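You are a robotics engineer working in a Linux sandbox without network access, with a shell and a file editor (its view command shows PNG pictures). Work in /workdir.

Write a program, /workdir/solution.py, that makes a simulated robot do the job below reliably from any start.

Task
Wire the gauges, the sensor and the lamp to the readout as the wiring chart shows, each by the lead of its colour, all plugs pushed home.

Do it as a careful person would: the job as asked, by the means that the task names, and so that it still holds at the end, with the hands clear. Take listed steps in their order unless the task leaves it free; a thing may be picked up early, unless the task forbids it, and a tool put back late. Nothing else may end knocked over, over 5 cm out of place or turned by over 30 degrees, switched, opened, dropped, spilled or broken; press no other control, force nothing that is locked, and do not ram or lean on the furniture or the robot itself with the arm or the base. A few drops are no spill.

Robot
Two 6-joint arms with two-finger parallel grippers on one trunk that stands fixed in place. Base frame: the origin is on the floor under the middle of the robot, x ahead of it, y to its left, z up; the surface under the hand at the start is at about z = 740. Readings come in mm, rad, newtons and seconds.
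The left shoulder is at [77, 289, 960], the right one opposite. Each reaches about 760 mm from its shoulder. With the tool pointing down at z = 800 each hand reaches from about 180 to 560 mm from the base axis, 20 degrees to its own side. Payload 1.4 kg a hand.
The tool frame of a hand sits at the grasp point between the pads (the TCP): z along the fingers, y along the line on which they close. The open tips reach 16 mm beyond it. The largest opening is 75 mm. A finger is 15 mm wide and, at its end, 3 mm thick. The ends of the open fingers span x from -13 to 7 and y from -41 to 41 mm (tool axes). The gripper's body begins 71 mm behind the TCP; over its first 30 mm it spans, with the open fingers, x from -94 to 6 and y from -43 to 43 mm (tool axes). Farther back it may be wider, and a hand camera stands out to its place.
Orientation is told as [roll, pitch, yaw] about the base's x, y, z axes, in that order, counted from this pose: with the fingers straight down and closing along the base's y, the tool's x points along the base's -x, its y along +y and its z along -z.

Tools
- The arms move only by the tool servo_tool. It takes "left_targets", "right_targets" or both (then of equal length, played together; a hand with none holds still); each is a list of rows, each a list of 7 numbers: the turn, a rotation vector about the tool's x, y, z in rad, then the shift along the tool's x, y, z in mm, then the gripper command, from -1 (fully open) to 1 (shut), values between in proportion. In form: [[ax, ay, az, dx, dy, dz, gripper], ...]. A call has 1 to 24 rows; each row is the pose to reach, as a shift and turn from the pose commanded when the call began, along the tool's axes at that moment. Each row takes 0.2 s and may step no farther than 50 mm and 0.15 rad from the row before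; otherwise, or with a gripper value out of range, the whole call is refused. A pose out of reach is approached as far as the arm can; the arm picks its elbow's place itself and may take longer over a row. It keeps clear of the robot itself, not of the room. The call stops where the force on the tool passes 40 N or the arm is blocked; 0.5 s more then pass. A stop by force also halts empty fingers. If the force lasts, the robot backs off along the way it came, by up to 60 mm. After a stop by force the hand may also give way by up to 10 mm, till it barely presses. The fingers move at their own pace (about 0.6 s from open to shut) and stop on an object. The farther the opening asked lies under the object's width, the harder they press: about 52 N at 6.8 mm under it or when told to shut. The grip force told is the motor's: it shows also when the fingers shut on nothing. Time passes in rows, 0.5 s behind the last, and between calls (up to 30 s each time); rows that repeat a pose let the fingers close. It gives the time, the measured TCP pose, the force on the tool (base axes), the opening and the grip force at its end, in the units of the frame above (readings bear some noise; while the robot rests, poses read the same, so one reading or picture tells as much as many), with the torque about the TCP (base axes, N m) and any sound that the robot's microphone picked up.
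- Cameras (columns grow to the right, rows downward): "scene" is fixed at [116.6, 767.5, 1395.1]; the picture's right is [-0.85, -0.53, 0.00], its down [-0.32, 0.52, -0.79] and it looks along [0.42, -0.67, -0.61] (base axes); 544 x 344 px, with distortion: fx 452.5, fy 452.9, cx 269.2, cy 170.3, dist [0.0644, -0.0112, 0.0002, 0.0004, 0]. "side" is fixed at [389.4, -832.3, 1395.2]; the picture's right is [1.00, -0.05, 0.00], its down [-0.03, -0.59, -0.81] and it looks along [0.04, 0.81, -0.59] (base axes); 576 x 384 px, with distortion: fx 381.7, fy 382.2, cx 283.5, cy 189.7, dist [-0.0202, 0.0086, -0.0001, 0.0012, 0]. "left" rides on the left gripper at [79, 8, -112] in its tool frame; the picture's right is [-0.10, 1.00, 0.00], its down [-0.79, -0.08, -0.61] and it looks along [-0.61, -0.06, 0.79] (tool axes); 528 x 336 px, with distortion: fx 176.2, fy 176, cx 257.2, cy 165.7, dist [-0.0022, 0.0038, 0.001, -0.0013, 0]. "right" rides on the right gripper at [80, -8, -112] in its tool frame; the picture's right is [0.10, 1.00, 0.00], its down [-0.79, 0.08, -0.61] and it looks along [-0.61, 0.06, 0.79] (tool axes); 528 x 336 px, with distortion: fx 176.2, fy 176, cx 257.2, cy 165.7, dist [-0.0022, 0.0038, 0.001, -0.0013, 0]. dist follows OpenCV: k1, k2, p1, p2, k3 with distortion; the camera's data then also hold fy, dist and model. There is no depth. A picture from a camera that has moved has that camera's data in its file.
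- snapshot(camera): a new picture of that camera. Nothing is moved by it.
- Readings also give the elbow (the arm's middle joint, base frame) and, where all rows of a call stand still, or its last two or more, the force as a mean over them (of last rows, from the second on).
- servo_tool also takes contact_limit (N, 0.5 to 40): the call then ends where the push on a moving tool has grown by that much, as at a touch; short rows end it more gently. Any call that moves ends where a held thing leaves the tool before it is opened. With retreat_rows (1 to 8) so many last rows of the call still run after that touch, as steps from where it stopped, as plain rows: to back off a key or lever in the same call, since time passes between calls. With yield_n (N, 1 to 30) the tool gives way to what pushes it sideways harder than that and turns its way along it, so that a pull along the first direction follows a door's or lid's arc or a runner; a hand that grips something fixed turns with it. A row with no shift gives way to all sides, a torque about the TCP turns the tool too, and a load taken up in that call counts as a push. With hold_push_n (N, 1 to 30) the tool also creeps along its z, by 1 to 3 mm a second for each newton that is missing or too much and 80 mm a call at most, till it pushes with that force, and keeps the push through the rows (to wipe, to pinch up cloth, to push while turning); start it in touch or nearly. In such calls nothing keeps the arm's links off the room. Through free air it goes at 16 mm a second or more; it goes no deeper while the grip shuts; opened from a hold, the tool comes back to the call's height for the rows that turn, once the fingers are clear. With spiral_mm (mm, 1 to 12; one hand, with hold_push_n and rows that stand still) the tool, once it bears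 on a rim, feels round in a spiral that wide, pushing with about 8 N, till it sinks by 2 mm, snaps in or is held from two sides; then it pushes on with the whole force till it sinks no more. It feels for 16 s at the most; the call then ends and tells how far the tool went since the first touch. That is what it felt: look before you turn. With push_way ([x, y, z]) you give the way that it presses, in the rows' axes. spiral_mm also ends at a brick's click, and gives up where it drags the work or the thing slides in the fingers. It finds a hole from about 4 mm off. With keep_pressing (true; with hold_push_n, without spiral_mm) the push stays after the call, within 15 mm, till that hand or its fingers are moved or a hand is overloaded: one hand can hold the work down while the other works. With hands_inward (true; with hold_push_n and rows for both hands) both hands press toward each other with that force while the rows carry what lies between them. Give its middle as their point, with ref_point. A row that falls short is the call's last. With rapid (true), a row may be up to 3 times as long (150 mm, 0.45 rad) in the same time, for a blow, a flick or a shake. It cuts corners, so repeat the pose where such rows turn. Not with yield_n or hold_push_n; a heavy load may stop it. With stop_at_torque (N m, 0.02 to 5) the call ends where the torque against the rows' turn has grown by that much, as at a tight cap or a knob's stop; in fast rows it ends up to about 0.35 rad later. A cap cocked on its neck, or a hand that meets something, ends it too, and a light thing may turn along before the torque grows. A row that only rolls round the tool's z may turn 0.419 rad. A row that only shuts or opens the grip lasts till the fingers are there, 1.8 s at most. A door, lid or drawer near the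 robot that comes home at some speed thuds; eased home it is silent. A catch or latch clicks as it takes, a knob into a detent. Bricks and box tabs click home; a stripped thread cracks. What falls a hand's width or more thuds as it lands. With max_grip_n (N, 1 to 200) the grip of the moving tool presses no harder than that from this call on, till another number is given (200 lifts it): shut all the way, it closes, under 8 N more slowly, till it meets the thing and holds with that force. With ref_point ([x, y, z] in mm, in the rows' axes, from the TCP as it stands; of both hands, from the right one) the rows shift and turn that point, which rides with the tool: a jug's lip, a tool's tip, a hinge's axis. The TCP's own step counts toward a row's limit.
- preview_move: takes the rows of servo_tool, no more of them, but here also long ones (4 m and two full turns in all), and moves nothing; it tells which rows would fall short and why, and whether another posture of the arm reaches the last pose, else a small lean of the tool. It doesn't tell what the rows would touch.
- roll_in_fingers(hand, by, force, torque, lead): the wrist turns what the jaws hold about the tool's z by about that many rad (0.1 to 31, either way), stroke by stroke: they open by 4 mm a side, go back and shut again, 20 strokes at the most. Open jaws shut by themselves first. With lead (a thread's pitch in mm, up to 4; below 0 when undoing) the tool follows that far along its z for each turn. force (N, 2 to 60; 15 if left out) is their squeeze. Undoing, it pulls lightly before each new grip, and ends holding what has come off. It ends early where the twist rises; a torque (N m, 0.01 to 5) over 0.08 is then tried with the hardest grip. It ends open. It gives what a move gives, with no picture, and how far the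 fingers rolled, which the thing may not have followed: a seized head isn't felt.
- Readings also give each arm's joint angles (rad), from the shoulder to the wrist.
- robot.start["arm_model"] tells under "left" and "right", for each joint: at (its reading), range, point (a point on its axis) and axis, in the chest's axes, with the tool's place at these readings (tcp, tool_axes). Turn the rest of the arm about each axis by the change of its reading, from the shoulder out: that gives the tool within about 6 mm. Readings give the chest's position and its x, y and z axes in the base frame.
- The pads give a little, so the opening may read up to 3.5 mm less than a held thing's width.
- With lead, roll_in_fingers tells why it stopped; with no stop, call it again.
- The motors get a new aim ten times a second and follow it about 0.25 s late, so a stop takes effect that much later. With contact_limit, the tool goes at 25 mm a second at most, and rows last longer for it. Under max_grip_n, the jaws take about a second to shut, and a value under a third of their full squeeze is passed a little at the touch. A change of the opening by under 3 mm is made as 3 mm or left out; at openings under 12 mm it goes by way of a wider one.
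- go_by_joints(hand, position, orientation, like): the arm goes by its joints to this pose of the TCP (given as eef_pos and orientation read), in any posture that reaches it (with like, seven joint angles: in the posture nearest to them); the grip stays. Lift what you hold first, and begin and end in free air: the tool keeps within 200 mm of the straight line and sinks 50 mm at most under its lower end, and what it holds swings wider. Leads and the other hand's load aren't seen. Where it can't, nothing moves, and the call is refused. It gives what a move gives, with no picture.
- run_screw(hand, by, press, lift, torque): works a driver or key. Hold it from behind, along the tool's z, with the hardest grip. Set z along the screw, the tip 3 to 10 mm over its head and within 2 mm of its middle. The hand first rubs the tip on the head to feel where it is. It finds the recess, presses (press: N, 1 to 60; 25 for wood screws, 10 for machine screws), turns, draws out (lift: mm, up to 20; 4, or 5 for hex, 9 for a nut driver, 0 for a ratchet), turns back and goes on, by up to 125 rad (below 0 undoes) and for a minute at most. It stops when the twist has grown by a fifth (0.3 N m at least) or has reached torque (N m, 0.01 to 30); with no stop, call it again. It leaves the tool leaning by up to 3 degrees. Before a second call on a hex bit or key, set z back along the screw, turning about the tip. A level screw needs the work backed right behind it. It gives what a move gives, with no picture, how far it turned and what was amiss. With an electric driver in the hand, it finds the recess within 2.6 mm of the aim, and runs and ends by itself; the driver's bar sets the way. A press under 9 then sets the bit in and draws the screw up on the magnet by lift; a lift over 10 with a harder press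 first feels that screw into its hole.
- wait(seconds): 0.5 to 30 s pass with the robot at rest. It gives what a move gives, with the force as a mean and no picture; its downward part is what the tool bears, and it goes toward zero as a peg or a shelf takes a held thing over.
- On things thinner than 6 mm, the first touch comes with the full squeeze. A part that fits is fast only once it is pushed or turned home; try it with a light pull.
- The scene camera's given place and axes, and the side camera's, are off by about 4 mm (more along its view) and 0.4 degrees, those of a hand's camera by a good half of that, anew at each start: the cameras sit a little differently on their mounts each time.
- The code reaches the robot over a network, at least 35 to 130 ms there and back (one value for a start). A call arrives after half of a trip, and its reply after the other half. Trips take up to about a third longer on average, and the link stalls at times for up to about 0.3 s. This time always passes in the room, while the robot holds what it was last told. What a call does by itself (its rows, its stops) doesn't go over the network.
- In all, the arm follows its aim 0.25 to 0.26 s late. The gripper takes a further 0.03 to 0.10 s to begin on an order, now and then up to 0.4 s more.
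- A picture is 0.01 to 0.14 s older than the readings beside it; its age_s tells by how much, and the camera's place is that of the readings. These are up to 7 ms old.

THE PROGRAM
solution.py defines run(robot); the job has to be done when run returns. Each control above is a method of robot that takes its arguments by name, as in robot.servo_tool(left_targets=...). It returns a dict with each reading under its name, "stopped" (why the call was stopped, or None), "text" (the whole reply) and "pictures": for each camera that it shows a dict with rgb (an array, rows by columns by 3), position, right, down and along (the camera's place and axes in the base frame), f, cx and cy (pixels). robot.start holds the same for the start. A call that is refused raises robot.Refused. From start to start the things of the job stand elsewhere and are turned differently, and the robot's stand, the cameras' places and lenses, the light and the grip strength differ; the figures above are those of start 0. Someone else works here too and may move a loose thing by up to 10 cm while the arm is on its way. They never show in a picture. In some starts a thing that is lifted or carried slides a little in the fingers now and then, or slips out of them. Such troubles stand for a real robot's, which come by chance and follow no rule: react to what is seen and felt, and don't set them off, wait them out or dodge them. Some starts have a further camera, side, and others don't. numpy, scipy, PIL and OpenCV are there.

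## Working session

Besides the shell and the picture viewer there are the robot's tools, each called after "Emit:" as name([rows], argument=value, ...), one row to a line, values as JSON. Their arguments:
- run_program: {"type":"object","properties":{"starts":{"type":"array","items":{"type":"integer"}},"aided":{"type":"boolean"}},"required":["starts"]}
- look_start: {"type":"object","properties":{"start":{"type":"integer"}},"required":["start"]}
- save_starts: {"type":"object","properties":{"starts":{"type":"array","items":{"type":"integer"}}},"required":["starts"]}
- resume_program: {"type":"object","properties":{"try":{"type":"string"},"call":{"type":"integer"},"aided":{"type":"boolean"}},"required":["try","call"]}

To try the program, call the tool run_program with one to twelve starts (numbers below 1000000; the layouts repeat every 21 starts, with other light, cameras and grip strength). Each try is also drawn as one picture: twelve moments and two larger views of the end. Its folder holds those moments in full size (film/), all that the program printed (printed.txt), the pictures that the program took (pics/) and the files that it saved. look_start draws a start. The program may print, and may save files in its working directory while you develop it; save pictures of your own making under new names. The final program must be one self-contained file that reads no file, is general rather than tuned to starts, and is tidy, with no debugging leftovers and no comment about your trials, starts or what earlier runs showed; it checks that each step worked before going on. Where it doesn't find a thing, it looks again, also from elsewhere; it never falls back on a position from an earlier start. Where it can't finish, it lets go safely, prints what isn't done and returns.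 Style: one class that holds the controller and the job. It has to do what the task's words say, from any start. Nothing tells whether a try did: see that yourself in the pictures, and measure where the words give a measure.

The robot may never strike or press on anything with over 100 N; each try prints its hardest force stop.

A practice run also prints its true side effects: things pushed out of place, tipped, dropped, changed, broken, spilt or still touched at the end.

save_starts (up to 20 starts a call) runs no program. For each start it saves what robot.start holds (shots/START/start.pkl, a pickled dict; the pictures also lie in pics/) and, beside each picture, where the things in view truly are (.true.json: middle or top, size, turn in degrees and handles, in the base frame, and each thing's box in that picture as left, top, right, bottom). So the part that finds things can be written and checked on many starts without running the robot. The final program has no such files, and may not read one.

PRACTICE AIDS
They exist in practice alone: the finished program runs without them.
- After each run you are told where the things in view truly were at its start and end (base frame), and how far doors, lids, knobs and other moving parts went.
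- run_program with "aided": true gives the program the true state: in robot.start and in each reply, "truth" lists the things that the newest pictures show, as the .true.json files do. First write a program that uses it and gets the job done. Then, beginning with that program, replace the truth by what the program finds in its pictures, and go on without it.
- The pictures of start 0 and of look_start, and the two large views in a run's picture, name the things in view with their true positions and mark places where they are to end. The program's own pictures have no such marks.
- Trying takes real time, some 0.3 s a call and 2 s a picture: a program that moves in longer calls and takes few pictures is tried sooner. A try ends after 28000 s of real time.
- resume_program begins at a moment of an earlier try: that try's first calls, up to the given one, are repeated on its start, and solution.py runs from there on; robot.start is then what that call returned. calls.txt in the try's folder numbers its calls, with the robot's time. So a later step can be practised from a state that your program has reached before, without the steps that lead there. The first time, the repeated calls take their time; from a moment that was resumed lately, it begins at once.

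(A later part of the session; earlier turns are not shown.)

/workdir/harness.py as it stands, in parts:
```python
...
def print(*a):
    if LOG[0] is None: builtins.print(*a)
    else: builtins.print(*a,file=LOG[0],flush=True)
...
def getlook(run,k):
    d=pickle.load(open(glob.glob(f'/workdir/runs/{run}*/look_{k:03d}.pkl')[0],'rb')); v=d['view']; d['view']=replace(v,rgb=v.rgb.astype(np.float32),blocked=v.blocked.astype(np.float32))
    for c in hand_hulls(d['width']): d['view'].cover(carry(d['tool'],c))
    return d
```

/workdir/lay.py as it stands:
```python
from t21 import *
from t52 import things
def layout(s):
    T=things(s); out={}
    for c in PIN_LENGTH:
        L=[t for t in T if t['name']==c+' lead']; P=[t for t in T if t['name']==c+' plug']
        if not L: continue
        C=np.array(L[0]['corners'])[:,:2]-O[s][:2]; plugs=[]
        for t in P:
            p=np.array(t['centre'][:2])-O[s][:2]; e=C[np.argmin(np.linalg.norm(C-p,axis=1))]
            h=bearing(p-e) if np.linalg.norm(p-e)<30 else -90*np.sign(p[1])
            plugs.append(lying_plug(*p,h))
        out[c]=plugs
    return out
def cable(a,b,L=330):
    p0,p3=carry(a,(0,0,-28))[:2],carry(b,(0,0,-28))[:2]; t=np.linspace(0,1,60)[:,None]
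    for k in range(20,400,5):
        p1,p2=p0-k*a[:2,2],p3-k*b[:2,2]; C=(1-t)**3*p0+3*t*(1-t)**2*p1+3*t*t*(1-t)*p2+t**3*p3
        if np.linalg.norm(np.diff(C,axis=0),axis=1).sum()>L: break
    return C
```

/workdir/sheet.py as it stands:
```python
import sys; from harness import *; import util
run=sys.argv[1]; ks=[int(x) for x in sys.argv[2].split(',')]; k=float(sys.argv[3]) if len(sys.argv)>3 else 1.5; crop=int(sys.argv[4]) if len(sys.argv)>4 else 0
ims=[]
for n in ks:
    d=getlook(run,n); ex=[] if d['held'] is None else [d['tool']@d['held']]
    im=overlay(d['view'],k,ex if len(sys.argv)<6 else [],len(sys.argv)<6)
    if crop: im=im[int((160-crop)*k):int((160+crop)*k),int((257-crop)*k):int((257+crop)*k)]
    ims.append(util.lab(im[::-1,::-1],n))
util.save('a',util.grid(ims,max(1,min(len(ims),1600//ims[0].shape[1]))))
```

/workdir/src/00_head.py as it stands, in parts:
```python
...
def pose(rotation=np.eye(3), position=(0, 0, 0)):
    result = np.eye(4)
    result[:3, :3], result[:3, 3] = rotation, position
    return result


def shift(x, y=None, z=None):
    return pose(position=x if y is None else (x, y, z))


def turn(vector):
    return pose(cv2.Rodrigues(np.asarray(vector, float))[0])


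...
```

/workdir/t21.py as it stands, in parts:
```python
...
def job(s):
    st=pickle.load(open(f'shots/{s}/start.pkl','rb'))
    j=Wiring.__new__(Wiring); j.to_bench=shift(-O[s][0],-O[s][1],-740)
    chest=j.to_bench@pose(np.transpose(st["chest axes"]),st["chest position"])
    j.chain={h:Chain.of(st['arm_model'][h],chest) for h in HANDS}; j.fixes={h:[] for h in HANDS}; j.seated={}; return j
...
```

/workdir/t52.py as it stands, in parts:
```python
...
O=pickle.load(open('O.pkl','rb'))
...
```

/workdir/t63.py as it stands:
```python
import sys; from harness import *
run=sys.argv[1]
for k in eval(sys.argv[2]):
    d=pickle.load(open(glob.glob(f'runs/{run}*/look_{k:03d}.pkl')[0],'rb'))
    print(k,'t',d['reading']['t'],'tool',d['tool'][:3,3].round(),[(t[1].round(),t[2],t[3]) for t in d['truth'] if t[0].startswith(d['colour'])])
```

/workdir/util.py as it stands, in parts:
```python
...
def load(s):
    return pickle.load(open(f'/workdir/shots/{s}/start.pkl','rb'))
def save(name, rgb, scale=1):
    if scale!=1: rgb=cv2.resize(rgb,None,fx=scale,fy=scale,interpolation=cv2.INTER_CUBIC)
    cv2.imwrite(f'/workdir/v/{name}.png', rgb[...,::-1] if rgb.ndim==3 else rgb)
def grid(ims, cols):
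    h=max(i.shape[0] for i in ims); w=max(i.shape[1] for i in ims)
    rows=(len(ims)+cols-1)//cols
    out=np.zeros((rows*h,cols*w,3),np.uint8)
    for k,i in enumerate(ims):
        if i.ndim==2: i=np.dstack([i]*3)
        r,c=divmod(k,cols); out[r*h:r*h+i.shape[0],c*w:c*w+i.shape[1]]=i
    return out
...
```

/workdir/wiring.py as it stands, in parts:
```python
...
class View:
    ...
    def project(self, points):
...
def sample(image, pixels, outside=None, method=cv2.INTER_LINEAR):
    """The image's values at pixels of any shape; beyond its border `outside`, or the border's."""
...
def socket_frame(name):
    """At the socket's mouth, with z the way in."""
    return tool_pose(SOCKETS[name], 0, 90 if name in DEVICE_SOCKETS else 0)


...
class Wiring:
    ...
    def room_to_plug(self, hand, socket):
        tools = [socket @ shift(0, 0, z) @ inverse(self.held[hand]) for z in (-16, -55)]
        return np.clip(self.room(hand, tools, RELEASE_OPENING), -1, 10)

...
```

```bash
cd /workdir; python sheet.py 037_start31 94,95 2.4 150 x; cp v/a.png v/b1.png; python sheet.py 037_start27 102,103 2.4 150 x; cp v/a.png v/b2.png;  python sheet.py 037_start35 35,36 2.4 150 x; cp v/a.png v/b3.png; python -c "
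import cv2,numpy as np
I=[cv2.imread(f'v/b{k}.png') for k in (1,2,3)]
cv2.imwrite('v/a.png',cv2.resize(np.vstack([np.hstack([i[:,:720] for i in I]),np.hstack([i[:,720:] for i in I])]),None,fx=.72,fy=.72,interpolation=cv2.INTER_AREA))"; awk '/DONE lamp/{f=1} f' runs/037_start31/log.txt | grep -E "press|SWEEP|SOUND|socket|STOP|lined" | cut -c1-100 | head -70
```

```text
  socket OUT heading -95 lean 0
  press 6 [-0.3  8.6  5.1] F [ -5.  -2. -11.] False true [-0.  9.  2.] 0
  lined True [-1.4 13.1] a-43 T-e [ 1.1 -0.2  2.2] tilt 1/0
  press 6 [-0.8 -0.8  3.8] F [-2. -0. -8.] False true [0. 0. 5.] 0
  press 10 [-0.4 -0.8  4.7] F [ -2.  -0. -12.] False true [0. 0. 7.] 0
  press 14 [-0.1 -0.6  6. ] F [ -2.  -0. -15.] False true [0. 0. 8.] 1
  press 18 [ 0.3 -0.9  6.2] F [ -2.   0. -19.] False true [0. 0. 8.] 1
  press 22 [ 0.9 -1.9  6.5] F [ -3.  -0. -24.] False true [0. 0. 8.] 1
  press 26 [ 1.3 -3.8  7.5] F [ -3.  -1. -27.] False true [0. 0. 9.] 0
   SOUND 601 heard: snap
  press 30 [ 1.  -5.1 10. ] F [ -1.  -1. -28.] True true [0. 0. 8.] 1
  press 20 [ 1.5 -1.8  7. ] F [ -9.  -3. -27.] False true [0. 0. 9.] 1
  press 6 [-0.2 -0.9  6.4] F [ -4.   0. -10.] False true [0. 0. 8.] 0
  press 0 [ 0.  -1.   5.7] F [-5.  0. -3.] False true [0. 0. 8.] 0
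  press -2 [-0.6 -0.5  4. ] F [-3. -0. -4.] False true [0. 0. 6.] 0
   SOUND 606 heard: pop
  press -5 [-0.5 -1.  -0.6] F [-4. -1. -1.] False true [0. 0. 1.] 1
  SWEEP 1
  press 6 [0.  0.7 2.2] F [-1. -1. -8.] False true [1. 1. 4.] 0
  press 10 [-1.3  1.3  4. ] F [ 0.  1. -7.] False true [2. 1. 6.] 1
  press 14 [0.7 0.7 4.4] F [ -2.  -0. -15.] False true [1. 1. 7.] 1
  press 18 [-0.6  1.1  5.3] F [  0.   1. -16.] False true [2. 1. 8.] 1
  press 22 [0.5 0.9 5.9] F [ -0.  -1. -20.] False true [2. 1. 8.] 1
  press 26 [ 1.3 -0.5  6.3] F [ -1.  -0. -25.] False true [1. 1. 8.] 0
  press 30 [ 1.4 -2.   7.8] F [ -1.  -1. -28.] False true [2. 1. 9.] 1
  press 6 [0.4 0.2 5.8] F [-4. -1. -9.] False true [1. 1. 8.] 0
  press -5 [ 6.6  2.2 -9.9] F [ 1.  1. -0.] False true [ 8.  1. -7.] 2
  SWEEP -1
  press 6 [-0.  -0.2  2.3] F [-2.  0. -7.] False true [1. 0. 4.] 0
  press 10 [ 0.2 -0.4  4.6] F [-1. -1. -9.] False true [1. 0. 6.] 0
  press 14 [ 0.9 -0.3  5.8] F [ -2.  -1. -15.] False true [1. 0. 8.] 0
  press 18 [ 1.3 -1.   5.7] F [ -2.   1. -18.] False true [1. 0. 8.] 0
  press 22 [ 1.6 -0.9  6.5] F [ -3.   0. -21.] False true [1. 0. 9.] 0
   SOUND 638 heard: snap
   STOP 638 stopped in row 5 (right hand): the force on the tool passed its limit at 40 N (the readi
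  press 26 [ 0.5 -0.7  5.6] F [-4. -1. -5.] True true [-0. -1.  7.] 3
  press 20 [ 1.2 -2.5  7.5] F [ -4.  -1. -24.] False true [1. 0. 9.] 1
  press 6 [ 0.6 -1.3  7.4] F [ -6.   0. -14.] False true [1. 0. 9.] 0
  press 0 [ 0.7 -1.1  7.2] F [-11.   0. -10.] False true [1. 0. 9.] 0
```

View /workdir/v/a.png

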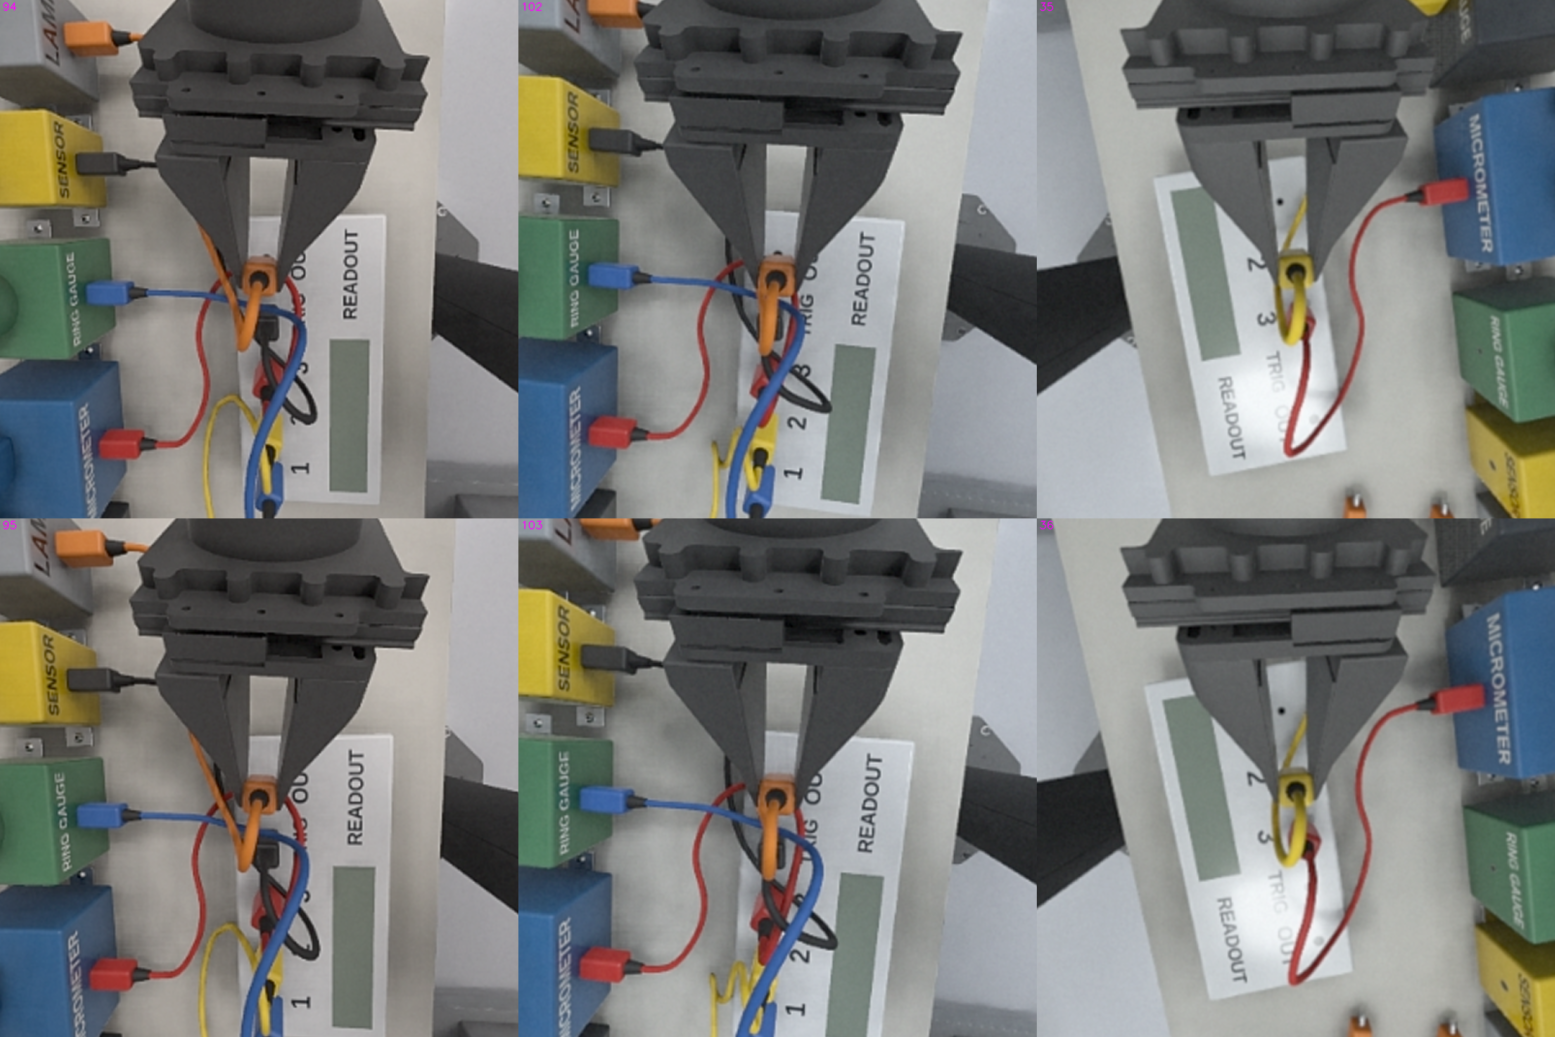

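```bash
cd /workdir; cat > t73.py <<'E'
import sys; from harness import *; import util
ims=[]; name=sys.argv[2]
for d in sorted(glob.glob(f'runs/{sys.argv[1]}*')):
    run=d.split('/')[-1]; L=[l.strip() for l in open(d+'/log.txt')]
    i=next((i for i,l in enumerate(L) if l.startswith(f'socket {name} ')),None)
    if i is None: continue
    k=next((int(m.split()[1]) for m in L[i:] if m.startswith('check')),None)
    if k is None: continue
    v=getlook(run,k)['view']
    xs,ys=np.meshgrid(np.arange(-60,175,1.),np.arange(-190,190,1.)); g=np.stack([xs,ys,0*xs+41],-1)
    im=sample(v.rgb,v.project(g)); im=(255*(im/255)**.7).astype(np.uint8).transpose(1,0,2)[::-1,::-1].copy()
    for x,y,z in READOUT_SOCKETS.values(): cv2.circle(im,(189-y,174-x),4,(0,255,0),1)
    ims.append(util.lab(im,f'{run[-2:]} {k} {L[i][7:]}'))
util.save(sys.argv[3],util.grid(ims,4))
E
python t73.py 037 3 a; python t73.py 037 2 b; python t73.py 037 TRIG c; python t73.py 037 1 d; python -c "
import cv2,numpy as np
cv2.imwrite('v/a.png',np.vstack([cv2.imread(f'v/{k}.png') for k in 'ab'])); cv2.imwrite('v/b.png',np.vstack([cv2.imread(f'v/{k}.png') for k in 'cd']))"
```

```text
(no output)
```

View /workdir/v/a.png

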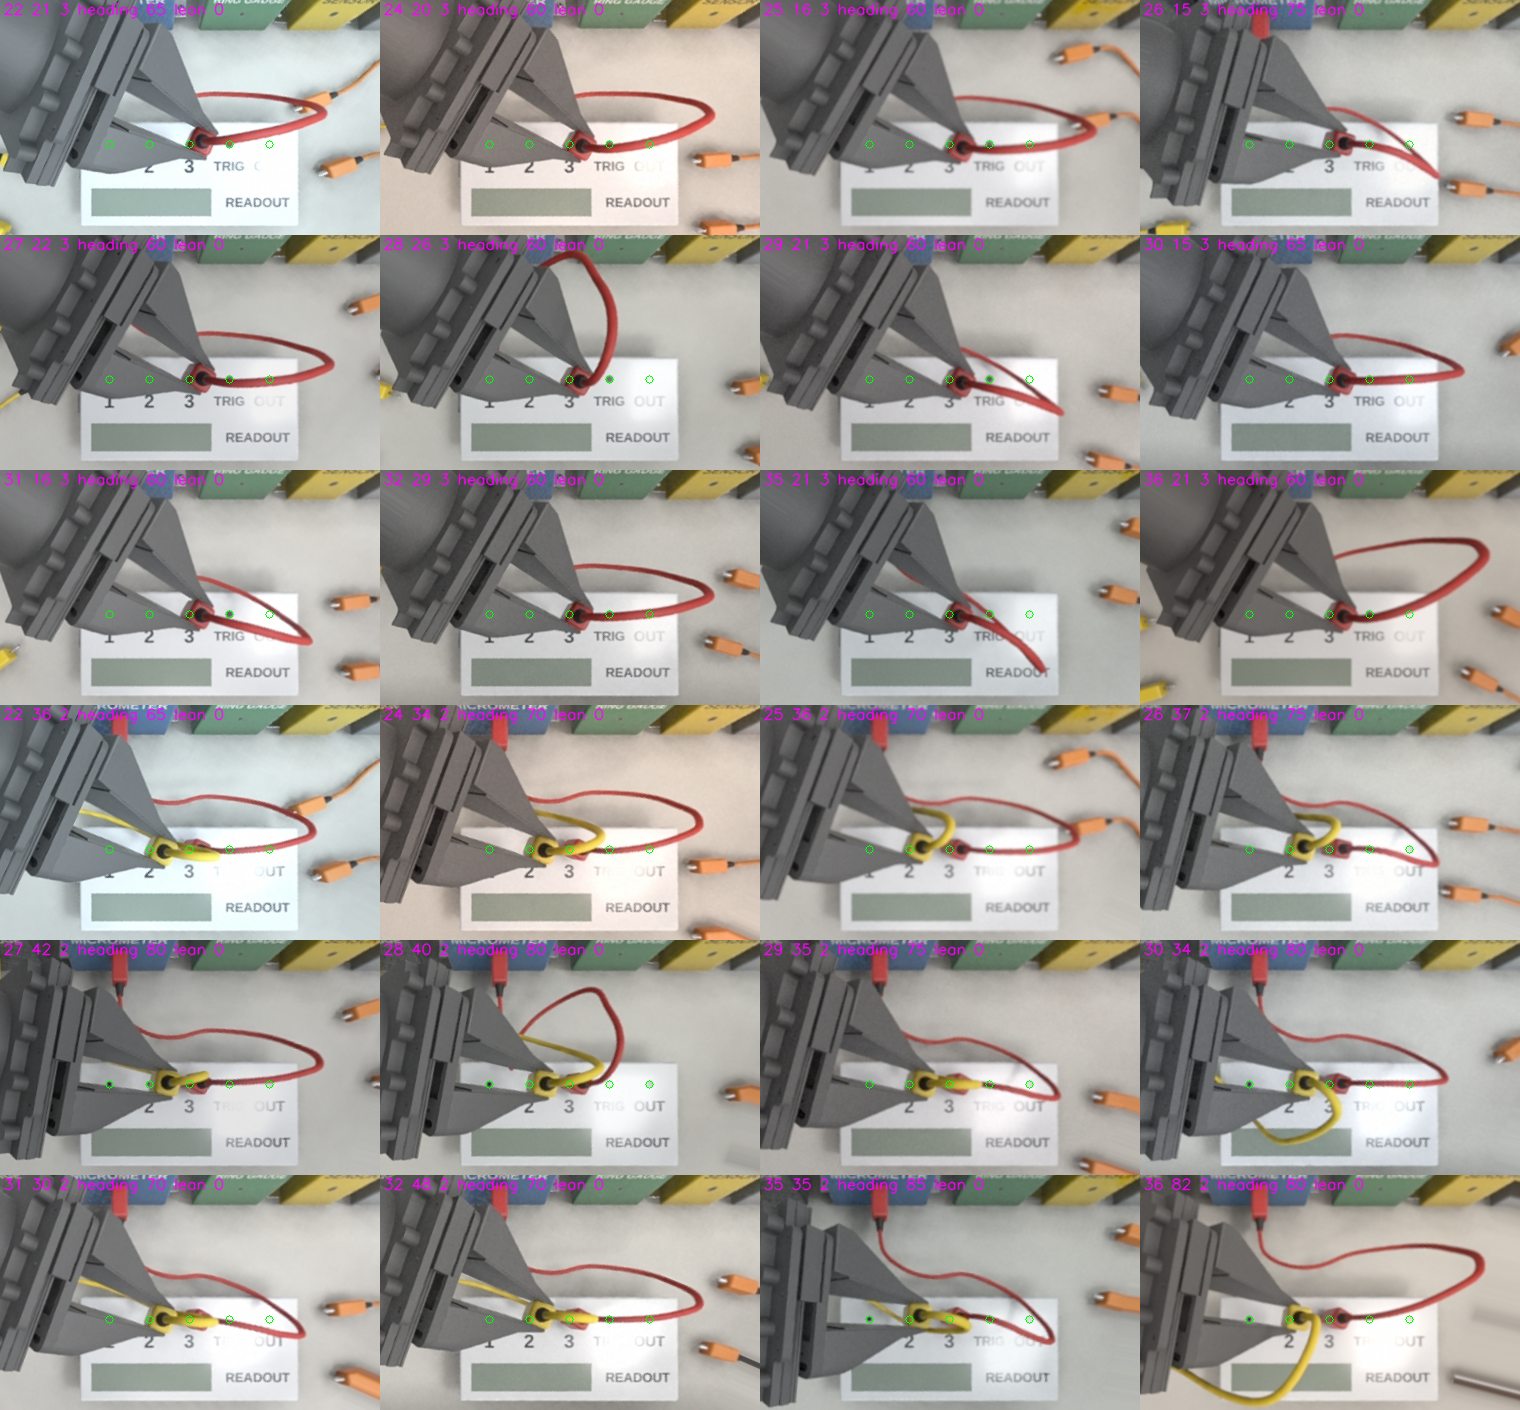

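View /workdir/v/b.png

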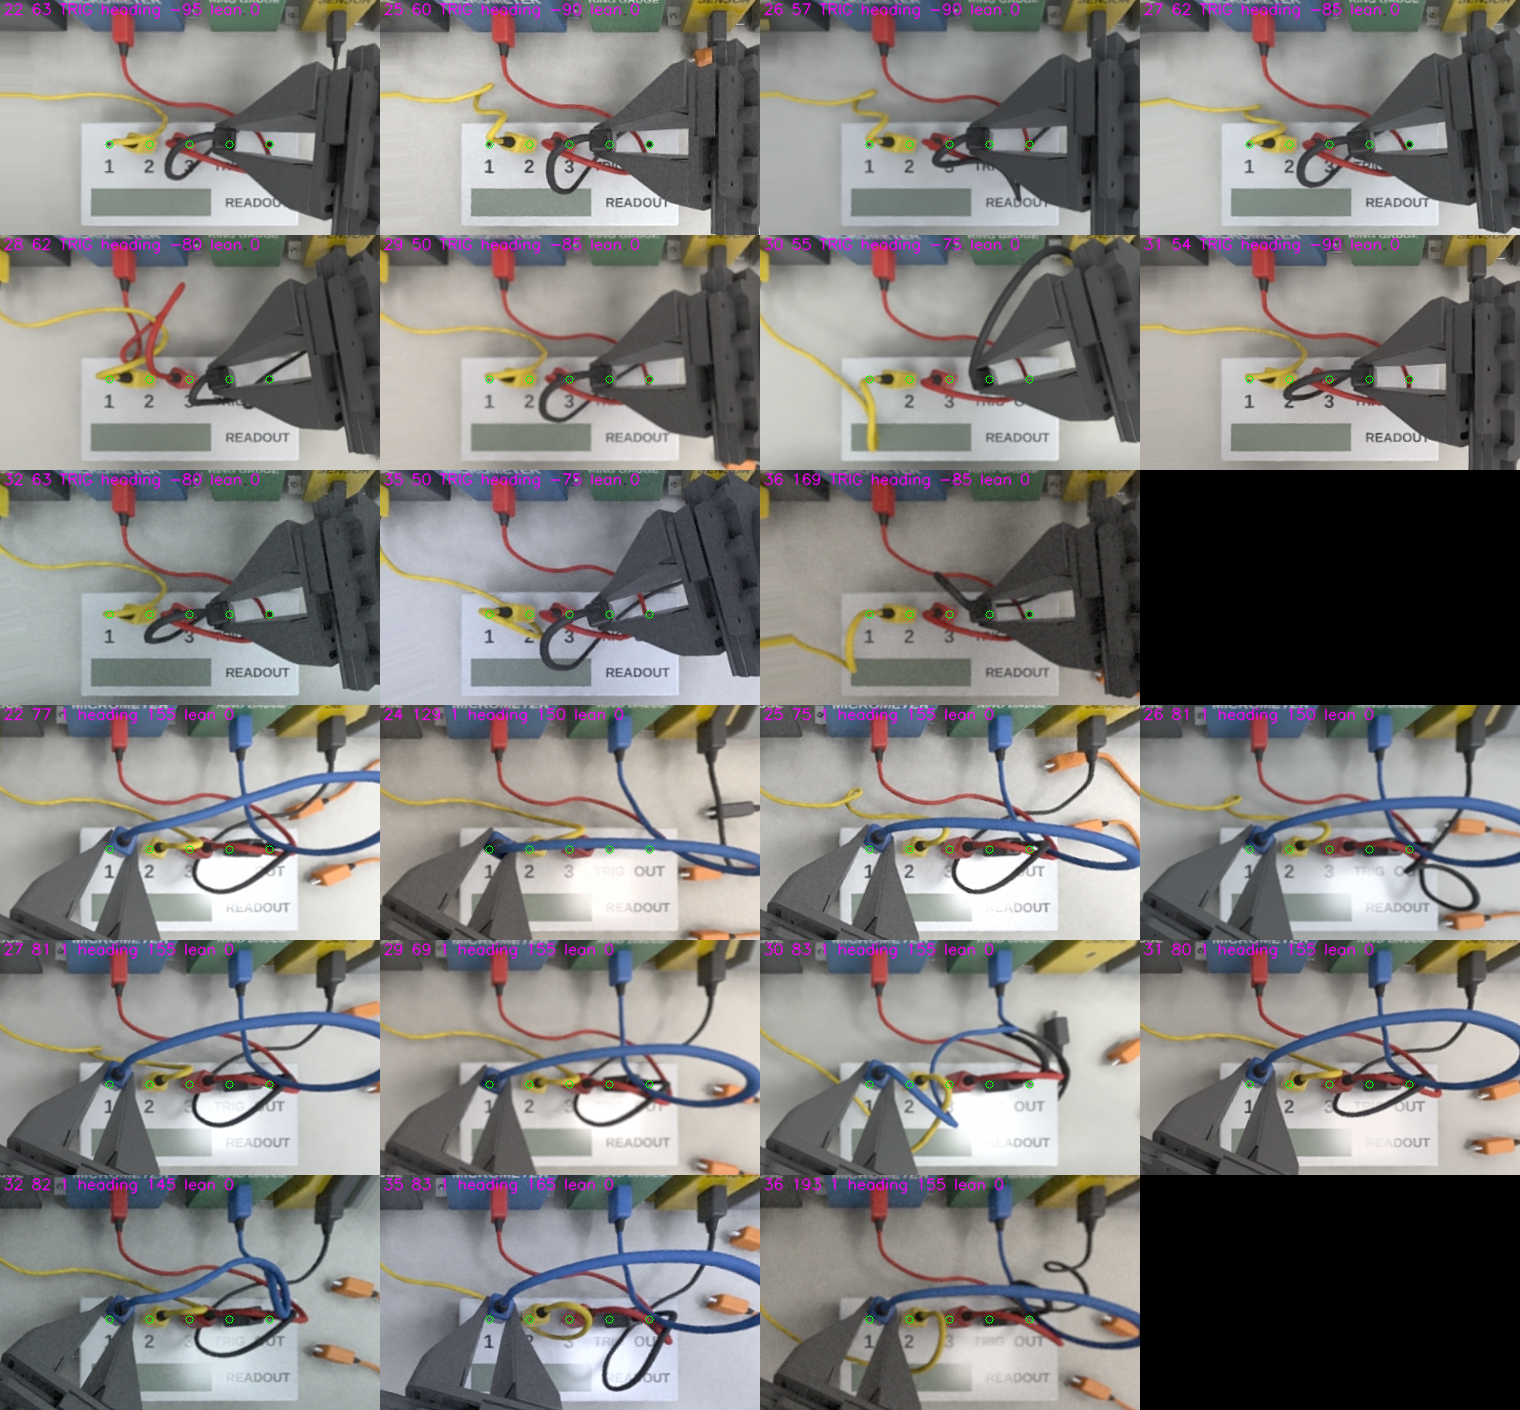

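```bash
cd /workdir; cat > t74.py <<'E'
import sys; from harness import *
for d in sorted(glob.glob(f'runs/{sys.argv[1]}*')):
    out={}
    for f in sorted(glob.glob(d+'/look_*.pkl')):
        D=pickle.load(open(f,'rb'))
        for name,c in D['seated'].items():
            if name not in ('3','TRIG','2'): continue
            for t in D['truth']:
                if t[0].startswith(c) and np.linalg.norm(t[1][:2]-SOCKETS[name][:2])<15:
                    o=out.setdefault(name,[])
                    if not o or abs(o[-1][1]-t[2])>6: o.append((int(f[-7:-4]),int(t[2])))
    print(d[-2:],{k:' '.join('%d:%d'%x for x in v) for k,v in out.items()})
E
python t74.py 037; cat t62.py
```

```text
22 {'3': '23:64', '2': '38:65', 'TRIG': '65:85'}
24 {'3': '22:60', '2': '36:70'}
25 {'3': '18:60', '2': '38:70', 'TRIG': '62:90'}
26 {'3': '17:75', '2': '39:75', 'TRIG': '59:179'}
27 {'3': '24:60', '2': '44:80', 'TRIG': '64:96'}
28 {'3': '28:-120', '2': '42:80', 'TRIG': '64:-169'}
29 {'3': '23:60', '2': '37:75', 'TRIG': '52:95'}
30 {'3': '17:67', '2': '36:80', 'TRIG': '57:-75'}
31 {'3': '18:60', '2': '32:70', 'TRIG': '56:90'}
32 {'3': '31:61', '2': '50:70', 'TRIG': '65:100'}
35 {'3': '23:60', '2': '37:86', 'TRIG': '52:105'}
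36 {'3': '23:60', '2': '91:79', 'TRIG': '171:-84'}
from lay import *
def rng(j,hand,name,colour,seated):
    j.seated={k:'x' for k in seated}; j.colour=colour; j.held={hand:shift(-3,0,15)@turn([0,np.radians(-43),0])}
    hs=np.arange(-200,111,5); r=[j.room_to_plug(hand,shift(SOCKETS[name])@turn([0,0,np.radians(SIDE[hand]*h)])@pose(socket_frame(name)[:3,:3])) for h in hs]
    ok=np.array(r)>2; out=[]; 
    for k in range(len(hs)):
        if ok[k] and (k==0 or not ok[k-1]): a=hs[k]
        if ok[k] and (k==len(hs)-1 or not ok[k+1]): out.append(f'{a}..{hs[k]}')
    return ' '.join(out)
D=list(DEVICE_SOCKETS)
for n in (0,1,3,6,9,12,16,18,19):
    j=job(n); print(n,O[n][:2].round())
    print('   L2:',rng(j,'left','2','red',D),'| L3 after 2:',rng(j,'left','3','red',D+['2']),'| L3 after 2,T:',rng(j,'left','3','red',D+['2','TRIG']),'| L2 after 3:',rng(j,'left','2','red',D+['3']))
    print('   OUT:',rng(j,'right','OUT','red',D),'| T after OUT:',rng(j,'right','TRIG','red',D+['OUT']),'| T after OUT,3:',rng(j,'right','TRIG','red',D+['OUT','3']),'| OUT after T:',rng(j,'right','OUT','red',D+['TRIG','3']),'| 1:',rng(j,'right','1','red',D+['TRIG','3','2']))
```

```bash
cd /workdir; cat > t75.py <<'E'
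from lay import *
def rng(j,hand,name,seated,ang=-43):
    j.seated={k:'x' for k in seated}; j.colour='red'; j.held={hand:shift(-3,0,15)@turn([0,np.radians(ang),0])}
    hs=np.arange(-200,-39,5); r=np.array([j.room_to_plug(hand,shift(SOCKETS[name])@turn([0,0,np.radians(SIDE[hand]*h)])@pose(socket_frame(name)[:3,:3])) for h in hs])
    ok=r>2; out=[]; 
    for k in range(len(hs)):
        if ok[k] and (k==0 or not ok[k-1]): a=-hs[k]
        if ok[k] and (k==len(hs)-1 or not ok[k+1]): out.append(f'{-hs[k]}-{a}')
    return (','.join(out) or '-')+'(%.0f)'%r.max()
D=list(DEVICE_SOCKETS)
for n in (0,1,3,4,6,9,11,12,16,17,18,19):
    j=job(n); print(n,O[n][:2].round(),'L2',rng(j,'left','2',D),'L3|2',rng(j,'left','3',D+['2']),'L3|2T',rng(j,'left','3',D+['2','TRIG']),'L2|3',rng(j,'left','2',D+['3']),
    '  OUT',rng(j,'right','OUT',D),'OUT|T',rng(j,'right','OUT',D+['TRIG','3']),'T|O',rng(j,'right','TRIG',D+['OUT']),'T|O3',rng(j,'right','TRIG',D+['OUT','3']),'1',rng(j,'right','1',D+['TRIG','3','2']))
E
python t75.py
```

```text
0 [352.  30.] L2 115-165(10) L3|2 120-165(10) L3|2T 165-165(3) L2|3 165-165(3)   OUT 120-165(10) OUT|T 165-165(3) T|O 125-170(10) T|O3 165-170(4) 1 155-175(10)
1 [ 352. -120.] L2 145-175(10) L3|2 155-175(10) L3|2T 165-175(6) L2|3 165-175(5)   OUT 80-150(5) OUT|T -(-1) T|O 90-155(6) T|O3 -(0) 1 120-165(10)
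3 [405. -70.] L2 140-165(10) L3|2 145-170(10) L3|2T 165-170(3) L2|3 165-165(3)   OUT 100-150(5) OUT|T -(-1) T|O 110-155(5) T|O3 -(-0) 1 135-165(10)
4 [352. -70.] L2 135-170(10) L3|2 145-175(10) L3|2T 165-175(5) L2|3 165-170(5)   OUT 95-155(7) OUT|T -(0) T|O 105-160(8) T|O3 -(1) 1 130-170(10)
6 [407. -18.] L2 125-160(8) L3|2 135-165(10) L3|2T 165-165(3) L2|3 -(1)   OUT 110-155(6) OUT|T -(-0) T|O 120-160(8) T|O3 -(1) 1 145-165(10)
9 [302.  30.] L2 110-170(8) L3|2 120-170(8) L3|2T 165-170(3) L2|3 165-170(3)   OUT 115-170(8) OUT|T 165-170(3) T|O 125-170(8) T|O3 165-170(3) 1 150-170(9)
11 [301.  -9.] L2 120-170(8) L3|2 130-170(8) L3|2T 165-170(3) L2|3 165-170(3)   OUT 105-170(8) OUT|T 165-170(3) T|O 115-170(8) T|O3 165-170(3) 1 145-170(10)
12 [352.  80.] L2 100-160(8) L3|2 110-165(10) L3|2T 165-165(3) L2|3 -(1)   OUT 130-170(10) OUT|T 165-170(5) T|O 135-170(10) T|O3 165-170(5) 1 165-175(10)
16 [407. -33.] L2 130-165(9) L3|2 140-165(10) L3|2T 165-165(3) L2|3 165-165(2)   OUT 110-155(5) OUT|T -(-0) T|O 115-155(8) T|O3 -(1) 1 140-165(10)
17 [351.  82.] L2 100-160(8) L3|2 110-165(10) L3|2T 165-165(3) L2|3 -(1)   OUT 130-170(10) OUT|T 165-170(5) T|O 140-170(10) T|O3 165-170(5) 1 165-175(10)
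18 [371.  62.] L2 105-160(8) L3|2 115-160(9) L3|2T -(2) L2|3 -(1)   OUT 125-165(10) OUT|T 165-165(3) T|O 135-170(10) T|O3 165-170(3) 1 160-175(10)
19 [ 304. -124.] L2 145-180(8) L3|2 155-180(8) L3|2T 165-180(3) L2|3 165-180(3)   OUT 70-155(8) OUT|T -(0) T|O 85-160(8) T|O3 -(1) 1 115-175(10)
```

```bash
cd /workdir; cat > t76.py <<'E'
import sys,glob,re,numpy as np
rows=[]
for r in sys.argv[1:]:
  for f in sorted(glob.glob(f'runs/{r}*/log.txt')):
    L=[l.strip() for l in open(f)]; name=None; seq=[]
    for i,l in enumerate(L):
        if l.startswith('socket'): name=l.split()[1][:4]; seq=[]
        m=re.match(r'press (-?\d+) \[(.*?)\] F \[(.*?)\] (\w+)(?: true \[(.*?)\])?',l)
        if m:
            F,p,ft,sn,tr=m.groups(); seq.append((int(F),float(p.split()[2]),sn=='True',float(tr.split()[2]) if tr else np.nan,float(ft.split()[2])))
        if l.startswith(('DONE','SWEEP')) and seq:
            k=next((k for k,s in enumerate(seq) if s[2]),None)
            if k is not None:
                after=seq[k+1:]; d6=next((s for s in after if s[0]==6),None); d0=next((s for s in after if s[0]==0),None); d20=next((s for s in after if s[0]==20),None)
                pin=10 if name in('sens','lamp','TRIG','OUT') else 14
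                if d6 and d0: rows.append((name,f[5:16].strip('/')[-7:],seq[k][0],d20[1]-pin if d20 else np.nan,d6[1]-pin,d0[1]-pin,d0[3]-pin,l[:5]))
            seq=[]
for n in ('micr','heig','ring','sens','lamp','1','2','3','TRIG','OUT'):
    R=[r for r in rows if r[0]==n]
    print(n,' '.join('%d/%.1f%s'%(r[2],r[4],'*' if r[7]=='SWEEP' else '') for r in R))
E
python t76.py 035 036 037
```

```text
micr 14/-0.1 18/-0.1 18/-0.1 18/-0.3 18/-0.2 14/0.0 14/-0.2 18/-0.8 18/-0.1 14/0.2 14/-0.4 18/-0.3 14/0.1 14/0.0 18/0.1 18/-0.3 14/0.0 18/-0.3
heig 18/-0.2 22/0.0 14/0.2 18/-0.5 14/0.0 18/-0.1 18/0.1 14/-0.4 18/-0.1 18/0.2 18/-0.2 18/-0.2 18/-0.5 14/0.0 18/0.1 14/0.0 18/0.4 18/-0.4 18/-0.1 18/-0.2
ring 18/0.6 18/-0.2 18/-0.3 18/-0.2 18/-0.3 18/-0.1 18/-0.3 18/-0.2 14/-0.1 14/0.2 18/-0.5 18/-0.1 18/-0.4 18/-0.4 18/-0.2 18/-0.3 18/-0.6
sens 14/-0.4 14/-0.5 14/-0.7 14/-0.6 14/-0.7 18/-1.0 10/-0.4 14/-0.8 10/-0.8 14/-1.2 14/-0.9 14/-0.6 18/-0.6 18/-0.5 14/-0.8 14/-0.9 14/-0.9 14/-0.8
lamp 14/-0.4 14/-0.8 18/-0.9 14/-0.6 14/-0.2 14/-0.8 18/-0.9 22/-0.5 18/-0.9 14/-0.7 14/-0.8 14/-0.9 10/-0.4 18/-0.6 14/-0.9 18/-0.4 14/-0.6
1 14/-0.2 14/0.2 14/0.5 14/-0.4 14/-0.3 14/0.0 14/-0.4 14/-0.2 14/-0.1 18/-0.4 26/0.6 14/-1.0 14/-0.9 14/-0.1 14/-0.5 18/-0.5
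2 14/0.1 14/-0.3 18/-0.7 18/-0.1 14/-0.2 14/-0.4 14/0.0 14/-0.3 14/0.6 14/-0.5 18/0.1 18/0.4 14/-0.2 14/0.4 14/-0.4 18/-0.3 30/-2.0 14/-0.2
3 14/-0.3 14/-0.5 18/-0.6 18/-0.6 18/-0.4 14/-0.1 14/0.1 14/-0.2 14/-0.4 18/0.2 14/0.6 18/-0.3 14/0.2 14/-0.3 14/-0.4 14/0.0 14/0.0 14/-0.3
TRIG 26/-1.3 26/-4.2* 14/-0.6 14/-0.8 14/-0.8 22/-3.2* 14/0.0 18/-1.3 26/-3.8* 14/-1.3 14/-1.0 14/-0.7 14/-1.0 14/-0.5 14/-0.9 14/-1.1 14/-1.1 22/-3.3* 22/-3.0* 14/-0.9 14/-1.3
OUT 14/-0.6 18/-0.8 14/-0.9 14/-1.0 14/-1.1 14/-0.4 14/-0.6 14/-1.2 14/-0.7 18/-1.1 14/-1.3 18/-0.8 18/-1.4 30/-3.6* 26/-2.6 14/-0.7 18/-0.7
```

```bash
cd /workdir; awk '/DONE lamp/{f=1} f' runs/037_start27/log.txt | grep -E "press|SWEEP|SOUND|socket|STOP|lined|WATCH|DONE|insp|MARK" | cut -c1-150 | head -40; ls runs/037_start27 | grep -v look_ | tr '\n' ' '; for s in 27 22; do python - <<E
import pickle,glob
for f in sorted(glob.glob('runs/037_start$s/look_*.pkl'))[-5:]:
    D=pickle.load(open(f,'rb')); print(f[-7:],[(t[1].round(1).tolist(),t[2],t[3]) for t in D['truth'] if t[0].startswith(('orange','black')) and t[1][0]<60])
E
done
```

```text
DONE lamp t 874.9
MARK fetch620 call 620 t 874.9 look 96
MARK OUT_held call 637 t 898.2 look 101
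  socket OUT heading -90 lean 0
  press 6 [0.  8.8 3.3] F [-4. -1. -9.] False true [-2.  3.  2.] 1
  lined True [-0.9 15. ] a-43 T-e [-1.9 -7.   2.4] tilt 0/1
  press 6 [0.  0.8 3.3] F [-1. -1. -8.] False true [-2. -5.  5.] 1
  press 10 [0.6 0.9 5. ] F [ -4.  -1. -11.] False true [-1. -5.  6.] 1
  press 14 [0.5 1.  6.8] F [ -1.   0. -14.] False true [-1. -6.  8.] 2
   SOUND 661 heard: snap
  press 18 [1.  0.6 8.1] F [ -2.  -1. -19.] True true [-1. -5. 10.] 1
  press 20 [1.5 0.6 9.4] F [ -5.  -1. -23.] False true [-2. -5. 11.] 1
  press 6 [0.2 0.6 8.9] F [ -5.  -1. -11.] False true [-2. -5. 10.] 1
  press 0 [0.5 0.5 7.8] F [-5. -1. -3.] False true [-2. -5. 10.] 1
  WATCH 664 OUT [ 5. -2. -0.] 1 ['wire_lead', 'wire']
  WATCH 665 OUT [ 6. -5. -0.] 9 ['grip', 'let_go', 'insert']
MARK OUT_done call 666 t 938.8 look 103
DONE OUT t 938.8
  inspect 104 {'micr': 1.0, '3': 1.0, 'heig': 1.0, '2': 0.9, 'sens': 1.0, 'TRIG': 1.0, 'ring': 1.0, '1': 1.0, 'lamp': 1.0}
  inspect 105 {'micr': 1.0, 'sens': 1.0, 'ring': 1.0, '1': 1.0}
  inspect 106 {'micr': 1.0, '3': 0.9, 'heig': 1.0, '2': 1.0, 'sens': 1.0, 'TRIG': 0.7, 'ring': 1.0, 'lamp': 1.0, 'OUT': 1.0}
  inspect 107 {'micr': 1.0, 'sens': 1.0, 'ring': 1.0, 'OUT': 1.0}
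calls.txt film film.png log.txt pics printed.txt solution.py start.pkl state_1_done.pkl state_1_held.pkl state_2_done.pkl state_2_held.pkl state_3_done.pkl state_3_held.pkl state_OUT_done.pkl state_OUT_held.pkl state_TRIG_done.pkl state_TRIG_held.pkl state_fetch127.pkl state_fetch15.pkl state_fetch176.pkl state_fetch199.pkl state_fetch202.pkl state_fetch262.pkl state_fetch291.pkl state_fetch336.pkl state_fetch39.pkl state_fetch401.pkl state_fetch453.pkl state_fetch476.pkl state_fetch541.pkl state_fetch551.pkl state_fetch575.pkl state_fetch6.pkl state_fetch620.pkl state_fetch83.pkl state_height gauge_done.pkl state_height gauge_held.pkl state_lamp_done.pkl state_lamp_held.pkl state_micrometer_done.pkl state_micrometer_held.pkl state_ring gauge_done.pkl state_ring gauge_held.pkl state_sensor_done.pkl state_sensor_held.pkl 103.pkl [([25.0, -42.0, 57.0], 96.0, 0), ([23.0, -81.0, 87.0], 91.0, 1)]
104.pkl [([25.0, -42.0, 57.0], 96.0, 0), ([24.0, -85.0, 58.0], 90.0, 9)]
105.pkl [([25.0, -42.0, 57.0], 96.0, 0), ([24.0, -85.0, 58.0], 90.0, 9)]
106.pkl [([25.0, -42.0, 57.0], 96.0, 0), ([24.0, -85.0, 58.0], 90.0, 9)]
107.pkl [([25.0, -42.0, 57.0], 96.0, 0), ([24.0, -85.0, 58.0], 90.0, 9)]
097.pkl [([30.0, -41.0, 58.0], 85.0, 3), ([31.0, -80.0, 87.0], 80.0, 1)]
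098.pkl [([30.0, -41.0, 58.0], 85.0, 3), ([30.0, -80.0, 57.0], 80.0, 1)]
099.pkl [([30.0, -41.0, 58.0], 85.0, 3), ([30.0, -80.0, 57.0], 80.0, 1)]
100.pkl [([30.0, -41.0, 58.0], 85.0, 3), ([30.0, -80.0, 57.0], 80.0, 1)]
101.pkl [([30.0, -41.0, 58.0], 85.0, 3), ([30.0, -80.0, 57.0], 80.0, 1)]
```

```bash
cd /workdir; grep -h "grip w" runs/*/log.txt runs/*/printed.txt 2>/dev/null | awk '{print $3}' | sort -n | awk '$1<12' | uniq -c | tr '\n' ';'; echo; grep -l "shut\|closed on nothing" runs/00*/printed.txt | head; python t63.py 037_start22 "range(39,44)" | cut -c1-200;  python sheet.py 037_start22 40,41 1.5 0 x; cat ed1.py | head -20
```

```text
      2 0.0;      2 1.3;      1 1.4;      3 1.7;      1 2.1;      2 2.2;      1 2.3;      1 2.4;      1 2.5;      1 2.6;      3 2.7;      1 2.9;      1 3.1;      1 3.3;
runs/007_start0/printed.txt
runs/008_start0/printed.txt
39 t 307.8 tool [  92. -292.  159.] [(array([ 400., -243.,    8.]), 100.0, 90), (array([ 322., -260.,    8.]), 94.0, 90)]
40 t 317.6 tool [ 329. -344.   83.] [(array([ 400., -243.,    8.]), 100.0, 90), (array([ 322., -260.,    8.]), 94.0, 90)]
41 t 320.4 tool [ 340. -345.   42.] [(array([ 400., -243.,    8.]), 100.0, 90), (array([ 322., -260.,    8.]), 94.0, 90)]
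42 t 332.4 tool [  51. -289.  157.] [(array([ 386., -177.,    8.]), 86.0, 90), (array([ 250., -333.,    8.]), -176.0, 90)]
43 t 337.4 tool [  88. -292.  162.] [(array([ 386., -177.,    8.]), 86.0, 90), (array([ 250., -333.,    8.]), -176.0, 90)]
import re
def sub(path, old, new, count=1):
    s=open(path).read()
    assert s.count(old)>=1, (path, old[:60])
    assert count!=1 or s.count(old)==1, ('many', path, old[:60])
    open(path,'w').write(s.replace(old,new))
def cut(path, start, end, new):
    s=open(path).read()
    a=s.index(start); b=s.index(end,a+1) if end else len(s)
    open(path,'w').write(s[:a]+new+s[b:])
H,V,P,J='src/00_head.py','src/10_vision.py','src/20_plugs.py','src/30_job.py'
```

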